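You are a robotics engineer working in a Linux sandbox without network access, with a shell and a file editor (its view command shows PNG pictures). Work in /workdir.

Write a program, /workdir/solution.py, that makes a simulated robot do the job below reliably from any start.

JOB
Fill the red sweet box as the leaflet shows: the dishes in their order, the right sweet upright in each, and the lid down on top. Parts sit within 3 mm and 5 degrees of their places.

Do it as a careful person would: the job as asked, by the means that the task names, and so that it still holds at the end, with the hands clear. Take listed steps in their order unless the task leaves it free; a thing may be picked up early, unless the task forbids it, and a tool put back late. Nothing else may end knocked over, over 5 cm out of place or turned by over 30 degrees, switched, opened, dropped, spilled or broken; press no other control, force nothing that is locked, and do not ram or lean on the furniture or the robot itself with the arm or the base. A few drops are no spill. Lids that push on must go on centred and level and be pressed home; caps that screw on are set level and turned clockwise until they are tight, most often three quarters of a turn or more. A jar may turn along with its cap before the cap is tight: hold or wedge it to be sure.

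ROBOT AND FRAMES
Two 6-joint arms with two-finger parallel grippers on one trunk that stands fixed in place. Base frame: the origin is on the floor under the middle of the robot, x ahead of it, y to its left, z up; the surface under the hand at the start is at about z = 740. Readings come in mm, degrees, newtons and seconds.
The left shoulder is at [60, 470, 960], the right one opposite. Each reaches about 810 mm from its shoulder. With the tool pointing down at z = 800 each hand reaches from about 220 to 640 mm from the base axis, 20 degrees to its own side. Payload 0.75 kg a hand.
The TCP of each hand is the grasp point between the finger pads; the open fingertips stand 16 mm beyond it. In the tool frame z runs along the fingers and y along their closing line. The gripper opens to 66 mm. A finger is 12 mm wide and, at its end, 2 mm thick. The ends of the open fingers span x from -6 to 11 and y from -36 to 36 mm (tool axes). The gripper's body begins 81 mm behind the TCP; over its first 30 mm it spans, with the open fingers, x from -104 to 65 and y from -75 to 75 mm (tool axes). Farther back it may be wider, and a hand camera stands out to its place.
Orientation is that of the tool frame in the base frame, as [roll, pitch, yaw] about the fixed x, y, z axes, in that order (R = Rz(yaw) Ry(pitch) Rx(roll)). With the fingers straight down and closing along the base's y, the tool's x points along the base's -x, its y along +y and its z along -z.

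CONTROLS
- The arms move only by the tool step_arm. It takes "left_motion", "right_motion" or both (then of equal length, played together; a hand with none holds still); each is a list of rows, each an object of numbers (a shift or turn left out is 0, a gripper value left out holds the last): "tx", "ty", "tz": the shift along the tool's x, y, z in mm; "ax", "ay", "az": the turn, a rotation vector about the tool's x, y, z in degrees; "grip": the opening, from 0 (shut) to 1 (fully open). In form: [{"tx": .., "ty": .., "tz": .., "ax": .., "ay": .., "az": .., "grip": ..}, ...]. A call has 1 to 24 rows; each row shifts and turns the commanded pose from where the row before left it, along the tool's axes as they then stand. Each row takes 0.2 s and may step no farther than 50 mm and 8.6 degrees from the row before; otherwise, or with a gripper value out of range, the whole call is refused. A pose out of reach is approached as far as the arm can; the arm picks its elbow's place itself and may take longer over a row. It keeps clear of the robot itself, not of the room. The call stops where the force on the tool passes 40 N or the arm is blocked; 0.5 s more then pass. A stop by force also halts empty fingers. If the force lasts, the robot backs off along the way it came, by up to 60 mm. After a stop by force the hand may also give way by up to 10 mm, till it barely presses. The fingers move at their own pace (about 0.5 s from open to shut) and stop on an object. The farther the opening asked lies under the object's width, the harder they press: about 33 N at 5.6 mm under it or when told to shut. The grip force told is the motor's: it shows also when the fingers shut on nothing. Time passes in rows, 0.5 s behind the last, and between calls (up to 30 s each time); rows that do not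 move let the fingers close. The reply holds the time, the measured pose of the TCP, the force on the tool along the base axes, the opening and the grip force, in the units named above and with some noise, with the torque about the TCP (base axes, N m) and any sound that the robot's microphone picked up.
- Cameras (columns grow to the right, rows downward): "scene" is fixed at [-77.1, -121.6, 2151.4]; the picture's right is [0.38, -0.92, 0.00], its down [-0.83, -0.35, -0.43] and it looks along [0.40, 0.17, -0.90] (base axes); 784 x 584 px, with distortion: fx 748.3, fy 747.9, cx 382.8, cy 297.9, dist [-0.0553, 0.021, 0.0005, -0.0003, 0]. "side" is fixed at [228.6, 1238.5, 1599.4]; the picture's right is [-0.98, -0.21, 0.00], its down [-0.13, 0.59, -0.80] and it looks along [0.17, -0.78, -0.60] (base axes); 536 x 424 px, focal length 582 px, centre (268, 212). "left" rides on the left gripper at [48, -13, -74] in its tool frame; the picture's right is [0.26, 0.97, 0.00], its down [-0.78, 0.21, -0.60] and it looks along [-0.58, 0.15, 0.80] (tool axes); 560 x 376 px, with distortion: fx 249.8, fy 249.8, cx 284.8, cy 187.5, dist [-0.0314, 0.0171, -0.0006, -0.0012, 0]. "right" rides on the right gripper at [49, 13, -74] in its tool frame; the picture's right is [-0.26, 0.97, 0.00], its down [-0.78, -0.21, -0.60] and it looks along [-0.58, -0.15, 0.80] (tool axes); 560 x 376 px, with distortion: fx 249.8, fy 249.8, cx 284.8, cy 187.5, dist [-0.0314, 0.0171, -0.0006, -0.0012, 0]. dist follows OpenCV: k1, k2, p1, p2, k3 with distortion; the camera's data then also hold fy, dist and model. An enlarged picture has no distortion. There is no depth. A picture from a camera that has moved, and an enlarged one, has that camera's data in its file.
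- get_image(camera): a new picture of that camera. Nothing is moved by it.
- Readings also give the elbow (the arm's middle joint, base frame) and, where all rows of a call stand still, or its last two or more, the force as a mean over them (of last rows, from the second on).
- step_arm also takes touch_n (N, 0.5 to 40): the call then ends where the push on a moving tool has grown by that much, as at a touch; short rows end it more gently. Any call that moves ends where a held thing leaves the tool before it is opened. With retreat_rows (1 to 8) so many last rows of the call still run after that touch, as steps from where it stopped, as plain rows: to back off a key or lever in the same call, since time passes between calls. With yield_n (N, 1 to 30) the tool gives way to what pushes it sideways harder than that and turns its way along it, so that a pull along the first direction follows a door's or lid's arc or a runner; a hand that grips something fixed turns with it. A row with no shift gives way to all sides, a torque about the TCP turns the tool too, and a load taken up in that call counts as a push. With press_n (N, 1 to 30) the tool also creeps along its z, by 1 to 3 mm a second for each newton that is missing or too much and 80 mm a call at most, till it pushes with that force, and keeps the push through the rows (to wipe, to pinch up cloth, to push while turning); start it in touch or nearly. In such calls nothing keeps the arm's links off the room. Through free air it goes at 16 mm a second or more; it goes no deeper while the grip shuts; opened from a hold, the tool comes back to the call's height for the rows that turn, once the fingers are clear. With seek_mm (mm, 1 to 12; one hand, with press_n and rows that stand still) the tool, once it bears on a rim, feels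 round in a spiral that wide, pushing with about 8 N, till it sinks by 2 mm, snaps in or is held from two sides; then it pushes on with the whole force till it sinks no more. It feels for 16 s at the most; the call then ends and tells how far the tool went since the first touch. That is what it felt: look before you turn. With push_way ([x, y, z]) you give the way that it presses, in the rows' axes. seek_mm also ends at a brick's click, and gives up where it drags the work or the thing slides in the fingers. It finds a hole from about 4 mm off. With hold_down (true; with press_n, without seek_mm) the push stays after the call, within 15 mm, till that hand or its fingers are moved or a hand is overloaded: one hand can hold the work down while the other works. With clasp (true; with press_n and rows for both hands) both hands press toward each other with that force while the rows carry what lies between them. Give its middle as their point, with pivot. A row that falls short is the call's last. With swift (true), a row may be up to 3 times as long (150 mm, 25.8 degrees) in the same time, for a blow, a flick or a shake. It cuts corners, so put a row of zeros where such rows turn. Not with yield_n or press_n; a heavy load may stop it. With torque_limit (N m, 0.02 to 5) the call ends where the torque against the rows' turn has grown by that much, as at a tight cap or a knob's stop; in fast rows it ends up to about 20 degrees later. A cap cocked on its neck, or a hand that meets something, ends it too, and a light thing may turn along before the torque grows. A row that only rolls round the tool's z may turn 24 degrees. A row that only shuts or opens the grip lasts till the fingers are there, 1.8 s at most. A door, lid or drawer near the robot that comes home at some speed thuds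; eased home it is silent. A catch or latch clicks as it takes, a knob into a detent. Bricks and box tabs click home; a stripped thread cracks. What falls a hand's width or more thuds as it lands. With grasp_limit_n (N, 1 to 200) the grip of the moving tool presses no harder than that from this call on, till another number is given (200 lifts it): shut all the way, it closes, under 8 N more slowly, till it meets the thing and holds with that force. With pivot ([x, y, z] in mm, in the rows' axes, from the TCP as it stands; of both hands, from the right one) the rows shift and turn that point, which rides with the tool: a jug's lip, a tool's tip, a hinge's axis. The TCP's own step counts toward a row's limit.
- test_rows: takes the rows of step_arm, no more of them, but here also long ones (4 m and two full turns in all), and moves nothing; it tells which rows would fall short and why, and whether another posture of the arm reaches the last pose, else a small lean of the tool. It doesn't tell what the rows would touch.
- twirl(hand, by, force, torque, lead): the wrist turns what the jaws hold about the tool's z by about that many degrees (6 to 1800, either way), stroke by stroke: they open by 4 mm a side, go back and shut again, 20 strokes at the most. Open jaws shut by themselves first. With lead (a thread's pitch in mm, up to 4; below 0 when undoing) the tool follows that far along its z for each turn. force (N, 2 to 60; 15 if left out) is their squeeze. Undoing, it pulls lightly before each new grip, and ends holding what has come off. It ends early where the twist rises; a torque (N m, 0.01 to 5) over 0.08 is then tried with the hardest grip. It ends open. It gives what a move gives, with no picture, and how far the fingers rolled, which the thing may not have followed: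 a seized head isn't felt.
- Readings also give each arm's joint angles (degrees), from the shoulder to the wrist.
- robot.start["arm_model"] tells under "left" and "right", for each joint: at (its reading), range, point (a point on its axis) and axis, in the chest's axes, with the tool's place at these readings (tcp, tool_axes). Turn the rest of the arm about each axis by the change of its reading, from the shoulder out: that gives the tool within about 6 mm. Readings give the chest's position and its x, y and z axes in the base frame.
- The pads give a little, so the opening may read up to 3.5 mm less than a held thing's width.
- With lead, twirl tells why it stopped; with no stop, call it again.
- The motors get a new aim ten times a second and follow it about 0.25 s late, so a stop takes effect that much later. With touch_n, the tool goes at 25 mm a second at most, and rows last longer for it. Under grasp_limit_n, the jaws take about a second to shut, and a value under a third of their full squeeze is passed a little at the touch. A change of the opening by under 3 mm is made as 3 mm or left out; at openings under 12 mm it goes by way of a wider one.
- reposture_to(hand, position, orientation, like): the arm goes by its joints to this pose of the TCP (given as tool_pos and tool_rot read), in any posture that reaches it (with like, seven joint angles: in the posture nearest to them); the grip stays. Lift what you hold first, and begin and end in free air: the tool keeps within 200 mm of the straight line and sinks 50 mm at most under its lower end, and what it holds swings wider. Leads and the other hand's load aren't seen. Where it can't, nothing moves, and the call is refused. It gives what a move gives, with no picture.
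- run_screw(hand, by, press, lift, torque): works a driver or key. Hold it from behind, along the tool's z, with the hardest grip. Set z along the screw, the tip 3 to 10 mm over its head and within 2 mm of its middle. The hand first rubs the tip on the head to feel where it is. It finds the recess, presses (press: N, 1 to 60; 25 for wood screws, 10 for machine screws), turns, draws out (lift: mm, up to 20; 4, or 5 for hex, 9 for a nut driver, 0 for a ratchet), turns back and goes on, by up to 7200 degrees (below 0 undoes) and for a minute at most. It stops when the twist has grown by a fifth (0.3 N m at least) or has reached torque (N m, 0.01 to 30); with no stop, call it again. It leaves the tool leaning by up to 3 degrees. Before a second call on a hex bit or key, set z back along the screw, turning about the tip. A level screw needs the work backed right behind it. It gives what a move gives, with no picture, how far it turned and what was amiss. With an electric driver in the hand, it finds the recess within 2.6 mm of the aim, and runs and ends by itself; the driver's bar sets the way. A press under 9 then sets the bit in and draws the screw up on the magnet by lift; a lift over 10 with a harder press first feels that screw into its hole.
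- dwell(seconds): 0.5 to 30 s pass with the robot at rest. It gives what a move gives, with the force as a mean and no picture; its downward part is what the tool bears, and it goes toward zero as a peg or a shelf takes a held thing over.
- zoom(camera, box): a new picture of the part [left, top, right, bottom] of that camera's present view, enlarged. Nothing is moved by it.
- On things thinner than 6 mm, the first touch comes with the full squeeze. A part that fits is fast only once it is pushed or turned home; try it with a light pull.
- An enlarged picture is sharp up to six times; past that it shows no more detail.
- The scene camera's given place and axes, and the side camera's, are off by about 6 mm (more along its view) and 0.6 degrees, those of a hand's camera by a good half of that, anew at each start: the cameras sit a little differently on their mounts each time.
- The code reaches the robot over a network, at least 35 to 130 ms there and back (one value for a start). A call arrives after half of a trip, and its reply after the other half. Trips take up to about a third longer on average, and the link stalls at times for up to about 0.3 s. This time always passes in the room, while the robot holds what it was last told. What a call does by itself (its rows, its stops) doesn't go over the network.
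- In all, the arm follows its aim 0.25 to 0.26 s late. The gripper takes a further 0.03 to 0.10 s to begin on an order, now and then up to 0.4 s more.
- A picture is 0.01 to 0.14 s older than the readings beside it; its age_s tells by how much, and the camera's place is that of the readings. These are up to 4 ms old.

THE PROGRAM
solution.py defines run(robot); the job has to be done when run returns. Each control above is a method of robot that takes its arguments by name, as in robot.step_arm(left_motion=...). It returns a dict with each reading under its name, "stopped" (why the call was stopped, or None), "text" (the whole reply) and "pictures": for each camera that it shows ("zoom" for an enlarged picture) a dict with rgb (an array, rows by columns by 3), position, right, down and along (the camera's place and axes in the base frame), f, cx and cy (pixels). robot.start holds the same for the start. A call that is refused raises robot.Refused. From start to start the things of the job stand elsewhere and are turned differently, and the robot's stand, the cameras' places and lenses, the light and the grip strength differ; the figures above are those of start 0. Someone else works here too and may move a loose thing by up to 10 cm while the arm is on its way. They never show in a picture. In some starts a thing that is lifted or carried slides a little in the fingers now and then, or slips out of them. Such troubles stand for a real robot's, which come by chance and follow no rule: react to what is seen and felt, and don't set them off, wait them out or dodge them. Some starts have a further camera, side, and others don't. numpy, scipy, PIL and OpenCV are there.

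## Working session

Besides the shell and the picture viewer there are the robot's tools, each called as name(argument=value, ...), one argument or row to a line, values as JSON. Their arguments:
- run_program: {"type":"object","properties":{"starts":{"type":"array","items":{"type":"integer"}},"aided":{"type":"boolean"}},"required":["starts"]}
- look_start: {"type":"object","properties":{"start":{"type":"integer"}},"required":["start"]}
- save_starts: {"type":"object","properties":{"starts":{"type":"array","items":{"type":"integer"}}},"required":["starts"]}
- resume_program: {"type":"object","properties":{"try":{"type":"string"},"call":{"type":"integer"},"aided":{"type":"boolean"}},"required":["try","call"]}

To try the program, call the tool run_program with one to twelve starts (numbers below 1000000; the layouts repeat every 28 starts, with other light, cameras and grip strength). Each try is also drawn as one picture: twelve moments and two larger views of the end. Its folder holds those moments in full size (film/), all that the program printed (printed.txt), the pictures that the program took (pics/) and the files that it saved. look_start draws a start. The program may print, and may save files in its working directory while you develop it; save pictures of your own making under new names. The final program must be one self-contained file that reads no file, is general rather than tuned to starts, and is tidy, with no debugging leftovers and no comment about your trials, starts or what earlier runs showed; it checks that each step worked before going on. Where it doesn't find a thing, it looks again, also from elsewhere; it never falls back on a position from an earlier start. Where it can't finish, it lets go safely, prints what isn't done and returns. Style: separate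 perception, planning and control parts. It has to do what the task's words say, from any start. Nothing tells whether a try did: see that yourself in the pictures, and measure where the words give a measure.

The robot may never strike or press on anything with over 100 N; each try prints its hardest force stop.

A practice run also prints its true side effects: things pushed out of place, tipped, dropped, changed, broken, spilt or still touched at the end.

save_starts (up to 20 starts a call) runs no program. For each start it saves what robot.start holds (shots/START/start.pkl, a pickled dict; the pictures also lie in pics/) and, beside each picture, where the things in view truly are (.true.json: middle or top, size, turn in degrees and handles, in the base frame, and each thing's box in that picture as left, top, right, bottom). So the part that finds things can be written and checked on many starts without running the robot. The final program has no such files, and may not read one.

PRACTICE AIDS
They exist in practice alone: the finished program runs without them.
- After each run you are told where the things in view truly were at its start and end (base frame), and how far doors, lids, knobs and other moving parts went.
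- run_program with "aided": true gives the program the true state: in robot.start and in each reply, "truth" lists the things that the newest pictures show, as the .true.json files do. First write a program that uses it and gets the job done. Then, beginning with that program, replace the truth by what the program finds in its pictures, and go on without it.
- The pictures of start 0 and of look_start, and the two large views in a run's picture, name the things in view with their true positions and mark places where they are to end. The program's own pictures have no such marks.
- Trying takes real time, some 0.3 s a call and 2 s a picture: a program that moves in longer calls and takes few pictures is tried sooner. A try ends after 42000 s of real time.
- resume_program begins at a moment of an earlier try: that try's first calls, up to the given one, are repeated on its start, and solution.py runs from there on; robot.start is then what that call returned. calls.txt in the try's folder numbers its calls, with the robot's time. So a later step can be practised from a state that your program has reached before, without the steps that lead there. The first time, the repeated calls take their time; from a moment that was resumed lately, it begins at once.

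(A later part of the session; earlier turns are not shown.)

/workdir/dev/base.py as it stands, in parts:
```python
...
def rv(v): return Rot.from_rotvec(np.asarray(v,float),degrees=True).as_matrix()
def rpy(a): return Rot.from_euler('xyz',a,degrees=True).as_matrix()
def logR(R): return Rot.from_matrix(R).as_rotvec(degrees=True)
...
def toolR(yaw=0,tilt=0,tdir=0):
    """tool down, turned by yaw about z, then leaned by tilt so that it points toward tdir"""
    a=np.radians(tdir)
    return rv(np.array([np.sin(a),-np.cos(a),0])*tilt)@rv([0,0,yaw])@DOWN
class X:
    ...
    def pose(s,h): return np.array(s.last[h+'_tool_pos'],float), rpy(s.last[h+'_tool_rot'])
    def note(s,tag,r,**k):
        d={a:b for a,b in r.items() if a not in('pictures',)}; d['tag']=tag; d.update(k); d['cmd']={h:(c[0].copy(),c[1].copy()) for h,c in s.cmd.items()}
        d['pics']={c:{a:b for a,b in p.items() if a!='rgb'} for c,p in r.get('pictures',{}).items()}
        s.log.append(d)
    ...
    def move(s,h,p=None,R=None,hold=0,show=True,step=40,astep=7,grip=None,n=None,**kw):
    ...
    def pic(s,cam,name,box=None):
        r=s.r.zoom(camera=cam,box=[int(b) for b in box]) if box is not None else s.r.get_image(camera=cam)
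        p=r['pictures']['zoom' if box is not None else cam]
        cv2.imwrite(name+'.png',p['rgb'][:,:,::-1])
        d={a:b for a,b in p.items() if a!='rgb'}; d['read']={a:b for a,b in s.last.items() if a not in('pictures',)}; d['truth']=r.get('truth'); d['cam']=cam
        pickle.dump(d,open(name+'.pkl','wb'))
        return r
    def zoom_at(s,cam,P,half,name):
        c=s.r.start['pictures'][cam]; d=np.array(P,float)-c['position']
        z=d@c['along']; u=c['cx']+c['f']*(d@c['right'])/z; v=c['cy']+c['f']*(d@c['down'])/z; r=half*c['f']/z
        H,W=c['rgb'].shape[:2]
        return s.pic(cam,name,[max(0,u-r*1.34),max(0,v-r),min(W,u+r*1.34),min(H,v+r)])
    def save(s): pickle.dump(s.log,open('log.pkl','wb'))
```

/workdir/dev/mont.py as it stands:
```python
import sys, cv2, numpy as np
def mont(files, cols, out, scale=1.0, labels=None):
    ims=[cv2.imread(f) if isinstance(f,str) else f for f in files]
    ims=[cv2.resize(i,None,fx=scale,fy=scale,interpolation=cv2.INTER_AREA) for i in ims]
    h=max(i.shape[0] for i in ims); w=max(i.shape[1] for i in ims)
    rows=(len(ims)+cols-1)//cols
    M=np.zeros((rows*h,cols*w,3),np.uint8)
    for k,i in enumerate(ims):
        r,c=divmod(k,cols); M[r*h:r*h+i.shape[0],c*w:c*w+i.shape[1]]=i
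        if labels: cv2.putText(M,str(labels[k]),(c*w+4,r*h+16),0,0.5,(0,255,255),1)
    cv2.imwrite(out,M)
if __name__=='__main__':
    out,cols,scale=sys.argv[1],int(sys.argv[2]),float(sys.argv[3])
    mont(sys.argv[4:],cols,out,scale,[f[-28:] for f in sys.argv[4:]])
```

```bash
cd /workdir/runs/003_start0; cut -c1-215 printed.txt | awk 'NR<=24 || (NR>24 && NR<=84)' | sed -e 's/ o 66.0 0\.[0-9] / /' -e 's/left pos //' | awk 'NR>24{sub(/rerr \[[^]]*\] /,""); sub(/ q .*/,""); sub(/^t=[0-9.]* /,""); sub(/ F .*/,"")}1' ; grep -a -E '^real' printed.txt; grep -a "{'stopped" printed.txt | cut -c1-700; grep -a "dict_keys" printed.txt | cut -c1-400; cd /workdir; python3 dev/mont.py dev/m1.png 2 1 runs/003_start0/{b0,b1,c0,c1}.png; python3 dev/mont.py dev/m2.png 2 1 runs/003_start0/{b4,c4,d4,e4}.png
```

```text
t=0.8 [ 377.6  373.9 1030.6] err [0.2 0.5 0. ] rerr [ 0.1  0.  -0.1] F [0.1, 0.0, -1.5] q [17.0, -4.1, 0.0, 100.4, -0.2, 84.9, 17.0] []
t: 0.8
left_tool_pos: [377.6, 373.9, 1030.6]
left_tool_rot: [179.4, -1.1, 180.0]
left_ft_force: [0.1, 0.0, -1.5]
left_mean force: [0.55, -0.02, -0.23]
left_moment: [-0.04, 0.0, 0.0]
left_opening: 66.0
left_gripper_force: 0.1
left_joint angles: [17.0, -4.1, 0.0, 100.4, -0.2, 84.9, 17.0]
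left_elbow: [96.0, 459.2, 1262.9]
right_tool_pos: [348.7, -47.2, 1006.3]
right_tool_rot: [-179.1, -0.7, -179.5]
right_ft_force: [1.8, 2.7, 1.2]
right_mean force: [0.87, 1.92, 0.74]
right_moment: [-0.06, 0.01, -0.04]
right_opening: 66.0
right_gripper_force: 0.0
right_joint angles: [55.6, 34.1, 0.0, 49.9, 0.1, 97.1, 55.1]
right_elbow: [183.0, -290.1, 1175.0]
left joints allow a turn about the tool's z of: [190.0, -150.0]
chest position: [0.2, 0.0, 960.1]
chest axes: [[1.0, 0.0, 0.0], [0.0, 1.0, 0.0], [0.0, 0.0, 1.0]]
t=1.6 [ 377.6  373.9 1030.6] err [0.2 0.5 0. ] rerr [ 0.1  0.  -0.1] F [0.2, -0.4, -0.3] q [17.0, -4.1, 0.0, 100.4, -0.2, 84.9, 17.0] []
[ 377.6  373.9 1030.6] err [0.2 0.5 0. ]
[480.4 234.3 878.1] err [ 0.4  4.3 -1.9]
[480.4 234.3 878.1] err [ 0.4  4.3 -1.9]
real 4.631343364715576
[481.8 233.4 878.1] err [ 0.8  3.4 -1.9]
[482.6 232.9 879. ] err [ 0.6  2.9 -1. ]
[482.8 232.8 878.9] err [-0.2  2.8 -1.1]
[482.8 232.8 878.9] err [-1.2  2.8 -1.1]
[483.3 232.2 879. ] err [-1.7  2.2 -1. ]
[484.3 231.8 879. ] err [-1.7  1.8 -1. ]
[484.1 231.9 879. ] err [-0.9  1.9 -1. ]
[485.4 231.  879.1] err [ 1.4  1.  -0.9]
[485.7 230.8 879.1] err [ 2.7  0.8 -0.9]
[485.7 230.8 878.7] err [ 3.7  0.8 -1.3]
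[483.9 232.1 876.3] err [ 2.9  2.1 -3.7]
[483.7 232.2 876. ] err [ 3.7  2.2 -4. ]
[482.6 232.9 874.2] err [ 3.6  2.9 -5.8]
[480.9 233.7 871.9] err [ 2.9  3.7 -8.1]
[480.8 233.7 871.8] err [ 3.8  3.7 -8.2]
[479.5 233.5 872.2] err [ 3.5  3.5 -7.8]
[479.7 233.4 872.2] err [ 2.7  3.4 -7.8]
[479.6 233.5 872.2] err [ 1.6  3.5 -7.8]
[479.6 233.5 872.2] err [ 0.6  3.5 -7.8]
[479.4 233.6 872.2] err [-0.6  3.6 -7.8]
[479.3 233.6 872.2] err [-0.7  2.6 -7.8]
[479.3 233.6 872.2] err [-0.7  1.6 -7.8]
[479.3 233.6 872.2] err [-0.7  0.6 -7.8]
[479.3 233.6 872.2] err [-0.7 -0.4 -7.8]
[479.3 233.6 872.2] err [-0.7 -1.4 -7.8]
[479.3 233.6 872.2] err [-0.7 -2.4 -7.8]
[479.3 233.6 872.2] err [-0.7 -1.4 -7.8]
[479.3 233.6 872.2] err [-0.7 -0.4 -7.8]
[479.3 233.6 872.2] err [-0.7  0.6 -7.8]
[479.3 233.6 872.2] err [-0.7  1.6 -7.8]
[479.3 233.6 872.2] err [-0.7  2.6 -7.8]
[479.3 233.6 872.2] err [-0.7  3.6 -7.8]
[479.3 233.6 872.2] err [-0.7  4.6 -7.8]
[479.1 233.6 872.9] err [-0.9  5.6 -7.1]
[479.7 233.2 873.6] err [-0.3  6.2 -6.4]
[479.4 232.1 874.1] err [-0.6  6.1 -5.9]
[479.4 231.8 874.3] err [-0.6  4.8 -5.7]
[479.7 231.6 874.3] err [-0.3  3.6 -5.7]
[479.7 231.6 874.3] err [-0.3  2.6 -5.7]
[479.7 231.6 874.3] err [-0.3  1.6 -5.7]
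[479.3 231.9 874.3] err [-0.7  1.9 -6.7]
[479.3 231.9 874.3] err [-0.7  1.9 -7.7]
[479.  232.  874.3] err [-1.   2.  -8.7]
[478.  232.3 874.2] err [-2.   2.3 -9.8]
[477.6 232.5 874.4] err [ -2.4   2.5 -10.6]
[477.7 232.5 874.6] err [ -2.3   2.5 -11.4]
[477.7 232.5 874.7] err [ -2.3   2.5 -10.3]
[478.2 232.2 874.7] err [-1.8  2.2 -9.3]
[478.2 232.2 874.7] err [-1.8  2.2 -8.3]
[478.4 232.  874.7] err [-1.6  2.  -7.3]
[479.5 231.7 874.9] err [-0.5  1.7 -6.1]
[480.2 231.5 874.9] err [ 0.2  1.5 -5.1]
[480.4 231.3 874.9] err [ 0.4  1.3 -4.1]
[481.1 230.8 874.8] err [ 1.1  0.8 -3.2]
[481.4 230.6 874.8] err [ 1.4  0.6 -2.2]
[481.6 230.4 874.6] err [ 1.6  0.4 -1.4]
real 4.631343364715576
real 47.61480522155762
real 48.36380124092102
real 49.24855017662048
{'stopped': None, 'text': 'left hand would fall short: row 1 (row 1: joint 2 at its end (1 is at the shoulder); short by 191.0 mm and 0.0 degrees; no clear posture reaches the last pose from here)', 'left hand would fall short': 'row 1 (row 1: joint 2 at its end (1 is at the shoulder); short by 191.0 mm and 0.0 degrees; no clear posture reaches the last pose from here)', 'truth': [{'name': 'lacquer sweet box', 'centre': [552.0, 136.0, 748.0], 'size': [233.0, 202.0, 16.0], 'yaw': -84.0, 'tilt': 0, 'foot_top_z': [740.0, 756.0]}, {'name': 'white centre dish', 'centre': [386.0, 155.0, 753.0], 'size': [66.0, 57.0, 26.0], 'yaw': -59.0, 'tilt': 0, 'foot_top_z': [740.0, 766.0]}, {'name': 'pink fan d
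taken dict_keys(['stopped', 'text', 'taken', 'truth', 'pictures'])
```

View /workdir/dev/m1.png

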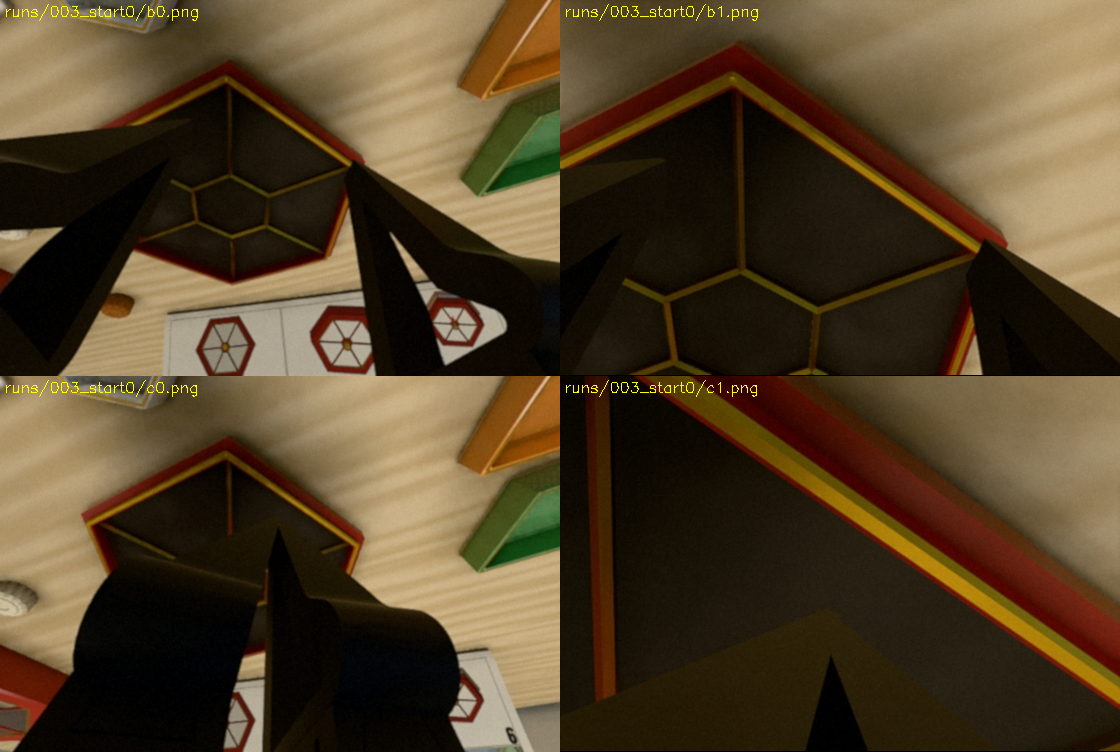

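View /workdir/dev/m2.png

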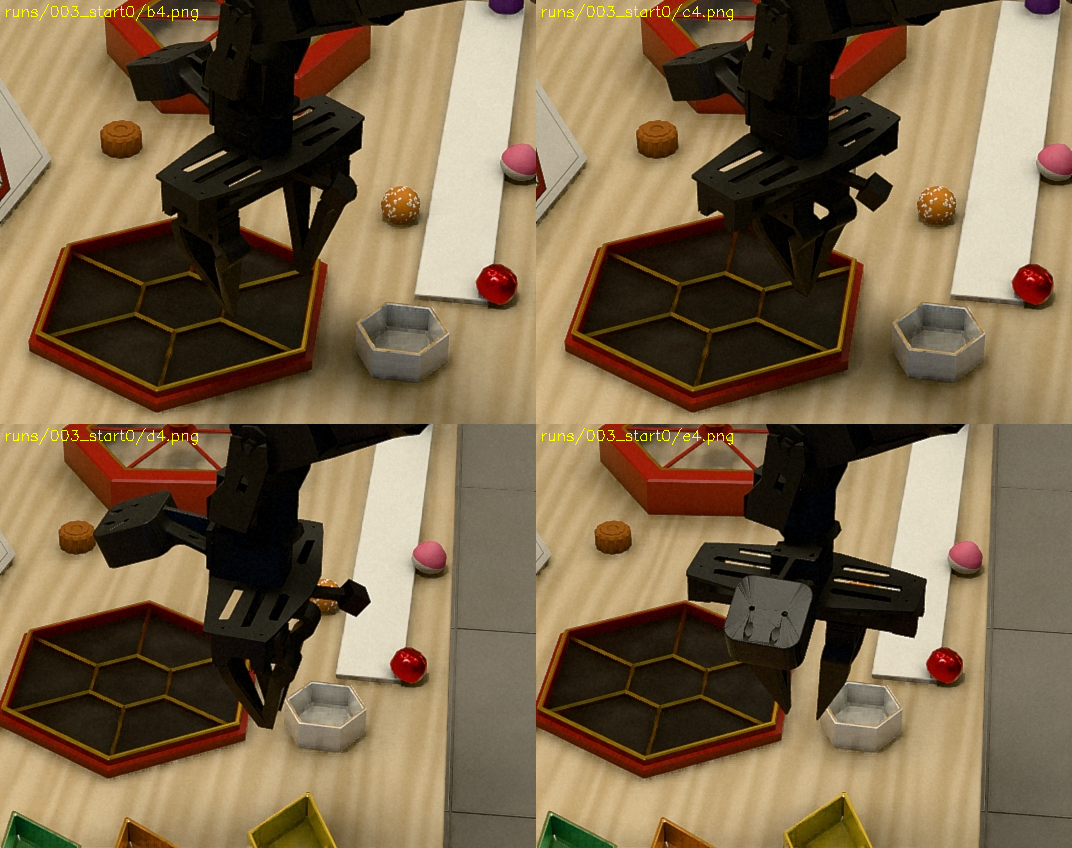

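```bash
cd /workdir; cat >> dev/base.py <<'EOF'
SH={'left':np.array([60.,470,960]),'right':np.array([60.,-470,960])}
SG={'left':np.array([-1,1,1,-1,1,-1.]),'right':np.ones(6)}
def Rx(a): return rv([a,0,0])
def Ry(a): return rv([0,a,0])
def Rz(a): return rv([0,0,a])
T0=np.array([[0,0,1.],[0,1,0],[-1,0,0]])
LT=200.
def fk(h,q):
    q=np.array(q)*SG[h]
    R=Rz(q[0])@Ry(q[1]); p=SH[h]+R@[60,0,300]
    R=R@Ry(q[2]-90); p=p+R@[300,0,0]
    R=R@Rx(q[3])@Ry(q[4])@Rx(q[5]); return p+R@[LT,0,0],R@T0
def ik(h,p,R):
    w=np.array(p)-R[:,2]*LT-SH[h]; q1=np.degrees(np.arctan2(w[1],w[0])); r=np.hypot(w[0],w[1]); d=np.hypot(r,w[2]); a=np.hypot(60,300); b=300
    el=np.degrees(np.arctan2(w[2],r)); A=np.degrees(np.arccos(np.clip((a*a+d*d-b*b)/(2*a*d),-1,1))); B=np.degrees(np.arccos(np.clip((b*b+d*d-a*a)/(2*b*d),-1,1)))
    q2=90-(el+A)-np.degrees(np.arctan2(60,300)); q3=(B-el)+90-q2
    M=(Rz(q1)@Ry(q2+q3-90)).T@R@T0.T
    e=Rot.from_matrix(M).as_euler('XYX',degrees=True)
    return np.array([q1,q2,q3,*e])*SG[h]
def q6(r,h): q=r[h+'_joint angles']; return np.array(q[:2]+q[3:])
EOF
python3 - <<'EOF'
exec(open('/workdir/dev/base.py').read())
L=pickle.load(open('/workdir/runs/003_start0/log.pkl','rb'))
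for d in L[:4]+L[-5:]:
    for h in ('left','right'):
        p,R=fk(h,q6(d,h)); print(h,p-d[h+'_tool_pos'],logR(R@rpy(d[h+'_tool_rot']).T), ik(h,d[h+'_tool_pos'],rpy(d[h+'_tool_rot']))-q6(d,h))
for d in L[4:66:2]:
    print(ik('left',*d['cmd']['left'])-ik('left',d['left_tool_pos'],rpy(d['left_tool_rot'])), ik('left',d['left_tool_pos'],rpy(d['left_tool_rot'])))
EOF
```

```text
left [ 0.48 -0.42  0.05] [-0.06 -0.01 -0.01] [-0.01 -0.09  0.11 -0.05  0.01  0.01]
right [ 0.5   0.18 -0.12] [0.05 0.01 0.01] [ 0.05 -0.08  0.12 -0.04  0.    0.05]
left [ 0.48 -0.42  0.05] [-0.06 -0.01 -0.01] [-0.01 -0.09  0.11 -0.05  0.01  0.01]
right [ 0.33  0.03 -0.54] [-0.03  0.07  0.01] [ 0.04 -0.11  0.09 -0.04 -0.04  0.05]
left [ 0.48 -0.42  0.05] [-0.06 -0.01 -0.01] [-0.01 -0.09  0.11 -0.05  0.01  0.01]
right [ 0.33  0.03 -0.54] [-0.03  0.07  0.01] [ 0.04 -0.11  0.09 -0.04 -0.04  0.05]
left [ 0.38 -0.65 -0.45] [-0.01 -0.04 -0.07] [-0.05 -0.13  0.13  0.01  0.04  0.01]
right [ 0.33  0.03 -0.54] [-0.03  0.07  0.01] [ 0.04 -0.11  0.09 -0.04 -0.04  0.05]
left [ 0.27 -0.57 -0.8 ] [ 0.04  0.05 -0.07] [-0.05 -0.19  0.17  0.01 -0.04  0.02]
right [ 0.09  0.21 -0.39] [0.03 0.08 0.04] [ 0.02 -0.08  0.02 -0.07  0.02  0.08]
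left [ 0.35 -0.12 -0.02] [ 0.05 -0.04 -0.09] [-0.01 -0.06  0.11  0.07 -0.04  0.05]
right [-0.03  0.37 -0.16] [0.01 0.04 0.12] [-0.03 -0.06  0.04 -0.03 -0.    0.1 ]
left [ 0.25 -0.32 -0.02] [-0.04  0.01  0.01] [-0.   -0.06  0.11 -0.04 -0.04  0.01]
right [-0.03  0.37 -0.16] [0.01 0.04 0.12] [-0.03 -0.06  0.04 -0.03 -0.    0.1 ]
left [ 0.43 -0.58 -0.11] [-0.01  0.05 -0.15] [-0.05 -0.13  0.17 -0.03 -0.07  0.12]
right [ 0.17  0.57 -0.26] [0.01 0.04 0.12] [-0.04 -0.11  0.09 -0.03  0.    0.09]
left [ 0.29 -0.57 -0.12] [-0.07  0.01 -0.15] [-0.03 -0.08  0.09 -0.08  0.01  0.16]
right [ 0.17  0.57 -0.26] [0.01 0.04 0.12] [-0.04 -0.11  0.09 -0.03  0.    0.09]
[ 0.39 -0.29  0.11  0.19 -0.56 -0.27] [29.35 30.77 80.53 -0.19 69.44 10.01]
[ 0.25 -0.26  0.24  0.22 -0.53 -0.43] [29.38 31.07 79.83 -0.22 69.65 10.06]
[ 0.13  0.02 -0.26  0.22 -0.3  -0.55] [29.38 31.12 79.77 -0.22 69.66 10.06]
[ 0.    0.02 -0.23  0.22 -0.33 -0.58] [29.4  31.45 79.17 -0.22 69.93  9.97]
[ 0.12 -0.35  0.43  0.17 -0.31 -0.24] [29.4  31.49 79.08 -0.17 69.67  9.76]
[ 0.22 -0.65  0.86  0.21 -0.24 -0.16] [29.41 31.46 79.22 -0.21 69.36  9.79]
[ 0.34 -0.92  0.77  0.26 -0.2  -0.05] [29.4  31.4  79.87 -0.26 69.08  9.8 ]
[ 0.49 -1.27  0.54  0.17 -0.11  0.12] [29.38 31.43 80.66 -0.17 68.75  9.74]
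[ 0.51 -1.43  0.86  0.16 -0.37  0.25] [29.47 31.27 80.89 -0.16 68.79  9.73]
[ 0.39 -1.06  0.23  0.17 -0.01  0.13] [29.47 31.22 80.97 -0.17 68.65  9.74]
[ 0.24 -0.77 -0.27  0.26  0.09 -0.06] [29.51 31.25 80.91 -0.26 68.79  9.8 ]
[ 0.02 -0.94  0.02  0.26 -0.03 -0.27] [29.51 31.24 80.94 -0.26 68.78  9.81]
[-0.18 -1.18  0.44  0.24 -0.31 -0.36] [29.51 31.3  80.83 -0.24 68.92  9.69]
[-0.39 -1.36  0.75  0.25 -0.44 -0.37] [29.51 31.3  80.83 -0.25 68.92  9.5 ]
[-0.18 -1.18  0.44  0.25 -0.31 -0.17] [29.51 31.3  80.83 -0.25 68.92  9.5 ]
[ 0.03 -1.    0.13  0.25 -0.18  0.04] [29.51 31.3  80.83 -0.25 68.92  9.5 ]
[ 0.24 -0.82 -0.19  0.25 -0.04  0.15] [29.51 31.3  80.83 -0.25 68.92  9.6 ]
[ 0.44 -0.61 -0.41  0.23 -0.14  0.26] [29.51 31.28 80.72 -0.23 69.15  9.69]
[ 0.53 -0.38 -0.56  0.15 -0.    0.38] [29.62 31.24 80.55 -0.15 69.15  9.78]
[ 0.29 -0.58 -0.16  0.17 -0.09  0.13] [29.66 31.25 80.48 -0.17 69.11  9.82]
[ 0.08 -0.77  0.16  0.17 -0.23 -0.08] [29.66 31.25 80.48 -0.17 69.11  9.82]
[ 0.05 -0.9  -0.03  0.26 -0.03 -0.14] [29.69 31.23 80.51 -0.26 69.21  9.88]
[ 0.05 -1.12 -0.08  0.17 -0.25 -0.1 ] [29.69 31.32 80.39 -0.17 69.74  9.84]
[ 0.02 -1.24 -0.2   0.25 -0.12 -0.16] [29.72 31.3  80.35 -0.25 69.92  9.9 ]
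[ 0.06 -1.12  0.03  0.17 -0.35 -0.1 ] [29.69 31.32 80.28 -0.17 69.84  9.84]
[ 0.04 -0.97  0.17  0.18 -0.55 -0.12] [29.7  31.31 80.3  -0.18 69.74  9.87]
[ 0.09 -0.75  0.25  0.19 -0.24 -0.07] [29.65 31.23 80.39 -0.19 69.12  9.82]
[ 0.05 -0.63  0.43  0.24 -0.25 -0.14] [29.69 31.26 80.36 -0.24 68.83  9.88]
[ 0.07 -0.48  0.54  0.18 -0.29 -0.1 ] [29.68 31.25 80.41 -0.18 68.57  9.84]
[ 0.05 -0.61  0.34  0.24 -0.17 -0.14] [29.69 31.24 80.46 -0.24 68.75  9.88]
[ 0.1  -0.74  0.19  0.19 -0.19 -0.07] [29.65 31.22 80.45 -0.19 69.07  9.81]
```

```bash
cd /workdir; cat >> dev/base.py <<'EOF'
def qrows(x,h,qs,grip=None):
    rows=[]
    for q in qs:
        p,R=fk(h,q); rows+=x.rows(h,p,R,n=1,grip=grip); x.cmd[h]=(p,R)
    return rows
def qgo(x,h,qs,tag='q',**k):
    rows=qrows(x,h,qs); x.last=x.r.step_arm(**{h+'_motion':rows},**k); x.note(tag,x.last,hand=h,qc=np.array(qs[-1])); return x.last
def look(P,d,yaw,tilt=0,tdir=0,h='left'):
    R=toolR(yaw,tilt,tdir); s=-1 if h=='left' else 1
    c=np.array([48,13*s,-74.]); a=np.array([-.58,-.15*s,.8])
    return np.array(P)-R@(c+a*d),R
EOF
cat > dev/e2.py <<'EOF'
def run(robot):
    x=X(robot); h='left'; rng=np.random.default_rng(0)
    x.move(h,[480,230,900],toolR(-20),hold=1,show=False)
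    q0=ik(h,*x.cmd[h]); q=q0.copy()
    for k in [1]*8+[-1]*16+[1]*12:
        q=q+k*0.25*np.array([1,1,-1,1,1,1]); qgo(x,h,[q],'sweep')
    for i in range(10):
        q=q0+rng.normal(0,1,6); qgo(x,h,[q,q],'jump')
        A=np.array([.7,1.0,-.9,.5,.5,.5])
        qgo(x,h,[q+A*a*(-1)**j for j,a in enumerate(np.linspace(1.5,0.4,8))]+[q],'dith8')
    for i in range(8):
        q=q0+rng.normal(0,1,6); qgo(x,h,[q,q],'jump')
        A=np.array([.7,1.0,-.9,.5,.5,.5])
        qgo(x,h,[q+A*a*(-1)**j for j,a in enumerate(np.linspace(1.5,0.4,8)) for _ in (0,1)]+[q],'dith16')
    x.save()
    x.move('right',[350,-250,1000],toolR(0),show=False)
    # close-ups
    def shot(name,P,d,yaw,tilt=0,tdir=0,h='left',zs=(2,)):
        p,R=look(P,d,yaw,tilt,tdir,h)
        up=x.cmd[h][0].copy(); up[2]=max(up[2],850); x.move(h,up,show=False)
        x.move(h,[p[0],p[1],max(p[2],850)],R,show=False); x.move(h,p,R,hold=1,show=False); x.pic(h,name)
        for z in zs: x.pic(h,f'{name}_z{z}',[285-280/z,150-188/z if z>1.3 else 0,285+280/z,150+188/z])
    shot('box1',[500,160,750],170,-30,zs=(2,5))
    shot('box2',[490,170,750],150,-30,30,-30,zs=(2,5))
    shot('yel1',[383,319,753],170,0,zs=(1.5,4))
    shot('ora1',[477,367,753],170,-20,35,-20,zs=(1.5,4))
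    shot('whi1',[386,155,753],160,-30,30,-30,zs=(2,))
    shot('tea1',[292,331,750],150,-20,0,zs=(3,))
    shot('red1',[329,72,750],150,-50,20,-50,zs=(3,))
    x.move(h,[350,300,950],toolR(0),show=False)
    shot('lid1',[599,-239,790],200,20,10,20,h='right',zs=(1.4,4))
    shot('lid2',[599,-239,795],160,20,40,20,h='right',zs=(4,))
    shot('ses1',[417,-18,753],150,50,30,50,h='right',zs=(3,))
    shot('pea1',[332,-96,757],150,50,30,50,h='right',zs=(3,))
    shot('alm1',[504,-55,748],150,40,30,40,h='right',zs=(3,))
    shot('tar1',[379,-366,755],150,0,30,0,h='right',zs=(3,))
    x.move('right',[350,-300,950],toolR(0),show=False)
    x.move(h,[350,150,900],toolR(0),show=False,grip=0.5)
    # side views of the left gripper from the side camera (tool normal to its view)
    c=robot.start['pictures']['side']; P=np.array([400,330,1000.])
    v=P-c['position']; v/=np.linalg.norm(v)
    for nm,yaw in (('g1',0),('g2',90)):
        z=np.array([0,0,-1.]); z=z-v*(z@v); z/=np.linalg.norm(z)
        y=-v; R=np.c_[np.cross(y,z),y,z]@Rz(yaw)
        x.move(h,P+z*40,R,show=False,hold=1); x.zoom_at('side',P-z*20,90,nm); x.zoom_at('side',P+z*20,50,nm+'b')
    x.save()
EOF
cat dev/base.py dev/e2.py > solution.py
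```

```text
(no output)
```

run_program(
  starts=[0],
)

```text
start 0: the program ran to its end; ended at 177 s after 153 calls; force stops 0; side effects: none; picture: runs/004_start0/film.png
truly, at the start (base frame, mm): lacquer sweet box middle [552.0, 136.0, 748.0], turned -84.0 degrees; white centre dish middle [386.0, 155.0, 753.0], turned -59.0 degrees; pink fan dish middle [475.0, 516.0, 753.0], turned -106.0 degrees; yellow fan dish middle [383.0, 319.0, 753.0], turned 118.0 degrees; green fan dish middle [557.0, 375.0, 753.0], turned -84.0 degrees; blue fan dish middle [372.0, 483.0, 753.0], turned -75.0 degrees; orange fan dish middle [477.0, 367.0, 753.0], turned -88.0 degrees; purple fan dish middle [669.0, 501.0, 753.0], turned 17.0 degrees; small mooncake middle [657.0, -70.0, 749.0], turned 71.0 degrees; green tea cake middle [292.0, 331.0, 749.0], turned -47.0 degrees; taro cake middle [379.0, -366.0, 755.0], turned 97.0 degrees; red foil sweet middle [329.0, 72.0, 754.0], turned -114.0 degrees; sesame ball middle [417.0, -18.0, 753.0], turned -68.0 degrees; almond cake middle [504.0, -55.0, 748.0], turned -47.0 degrees; peach bun middle [332.0, -96.0, 757.0], turned 156.0 degrees; sweet box lid middle [599.0, -239.0, 770.0], turned 10.0 degrees
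truly, at the end (base frame, mm): lacquer sweet box middle [552.0, 136.0, 748.0], turned -84.0 degrees; white centre dish middle [386.0, 155.0, 753.0], turned -59.0 degrees; pink fan dish middle [475.0, 516.0, 753.0], turned -106.0 degrees; yellow fan dish middle [383.0, 319.0, 753.0], turned 118.0 degrees; green fan dish middle [557.0, 375.0, 753.0], turned -84.0 degrees; blue fan dish middle [372.0, 483.0, 753.0], turned -75.0 degrees; orange fan dish middle [477.0, 367.0, 753.0], turned -88.0 degrees; purple fan dish middle [669.0, 501.0, 753.0], turned 17.0 degrees; small mooncake middle [657.0, -70.0, 749.0], turned 71.0 degrees; green tea cake middle [292.0, 331.0, 749.0], turned -47.0 degrees; taro cake middle [379.0, -366.0, 755.0], turned 97.0 degrees; red foil sweet middle [329.0, 72.0, 754.0], turned -114.0 degrees; sesame ball middle [417.0, -18.0, 753.0], turned -68.0 degrees; almond cake middle [504.0, -55.0, 748.0], turned -47.0 degrees; peach bun middle [332.0, -96.0, 757.0], turned 156.0 degrees; sweet box lid middle [599.0, -239.0, 770.0], turned 10.0 degrees
```

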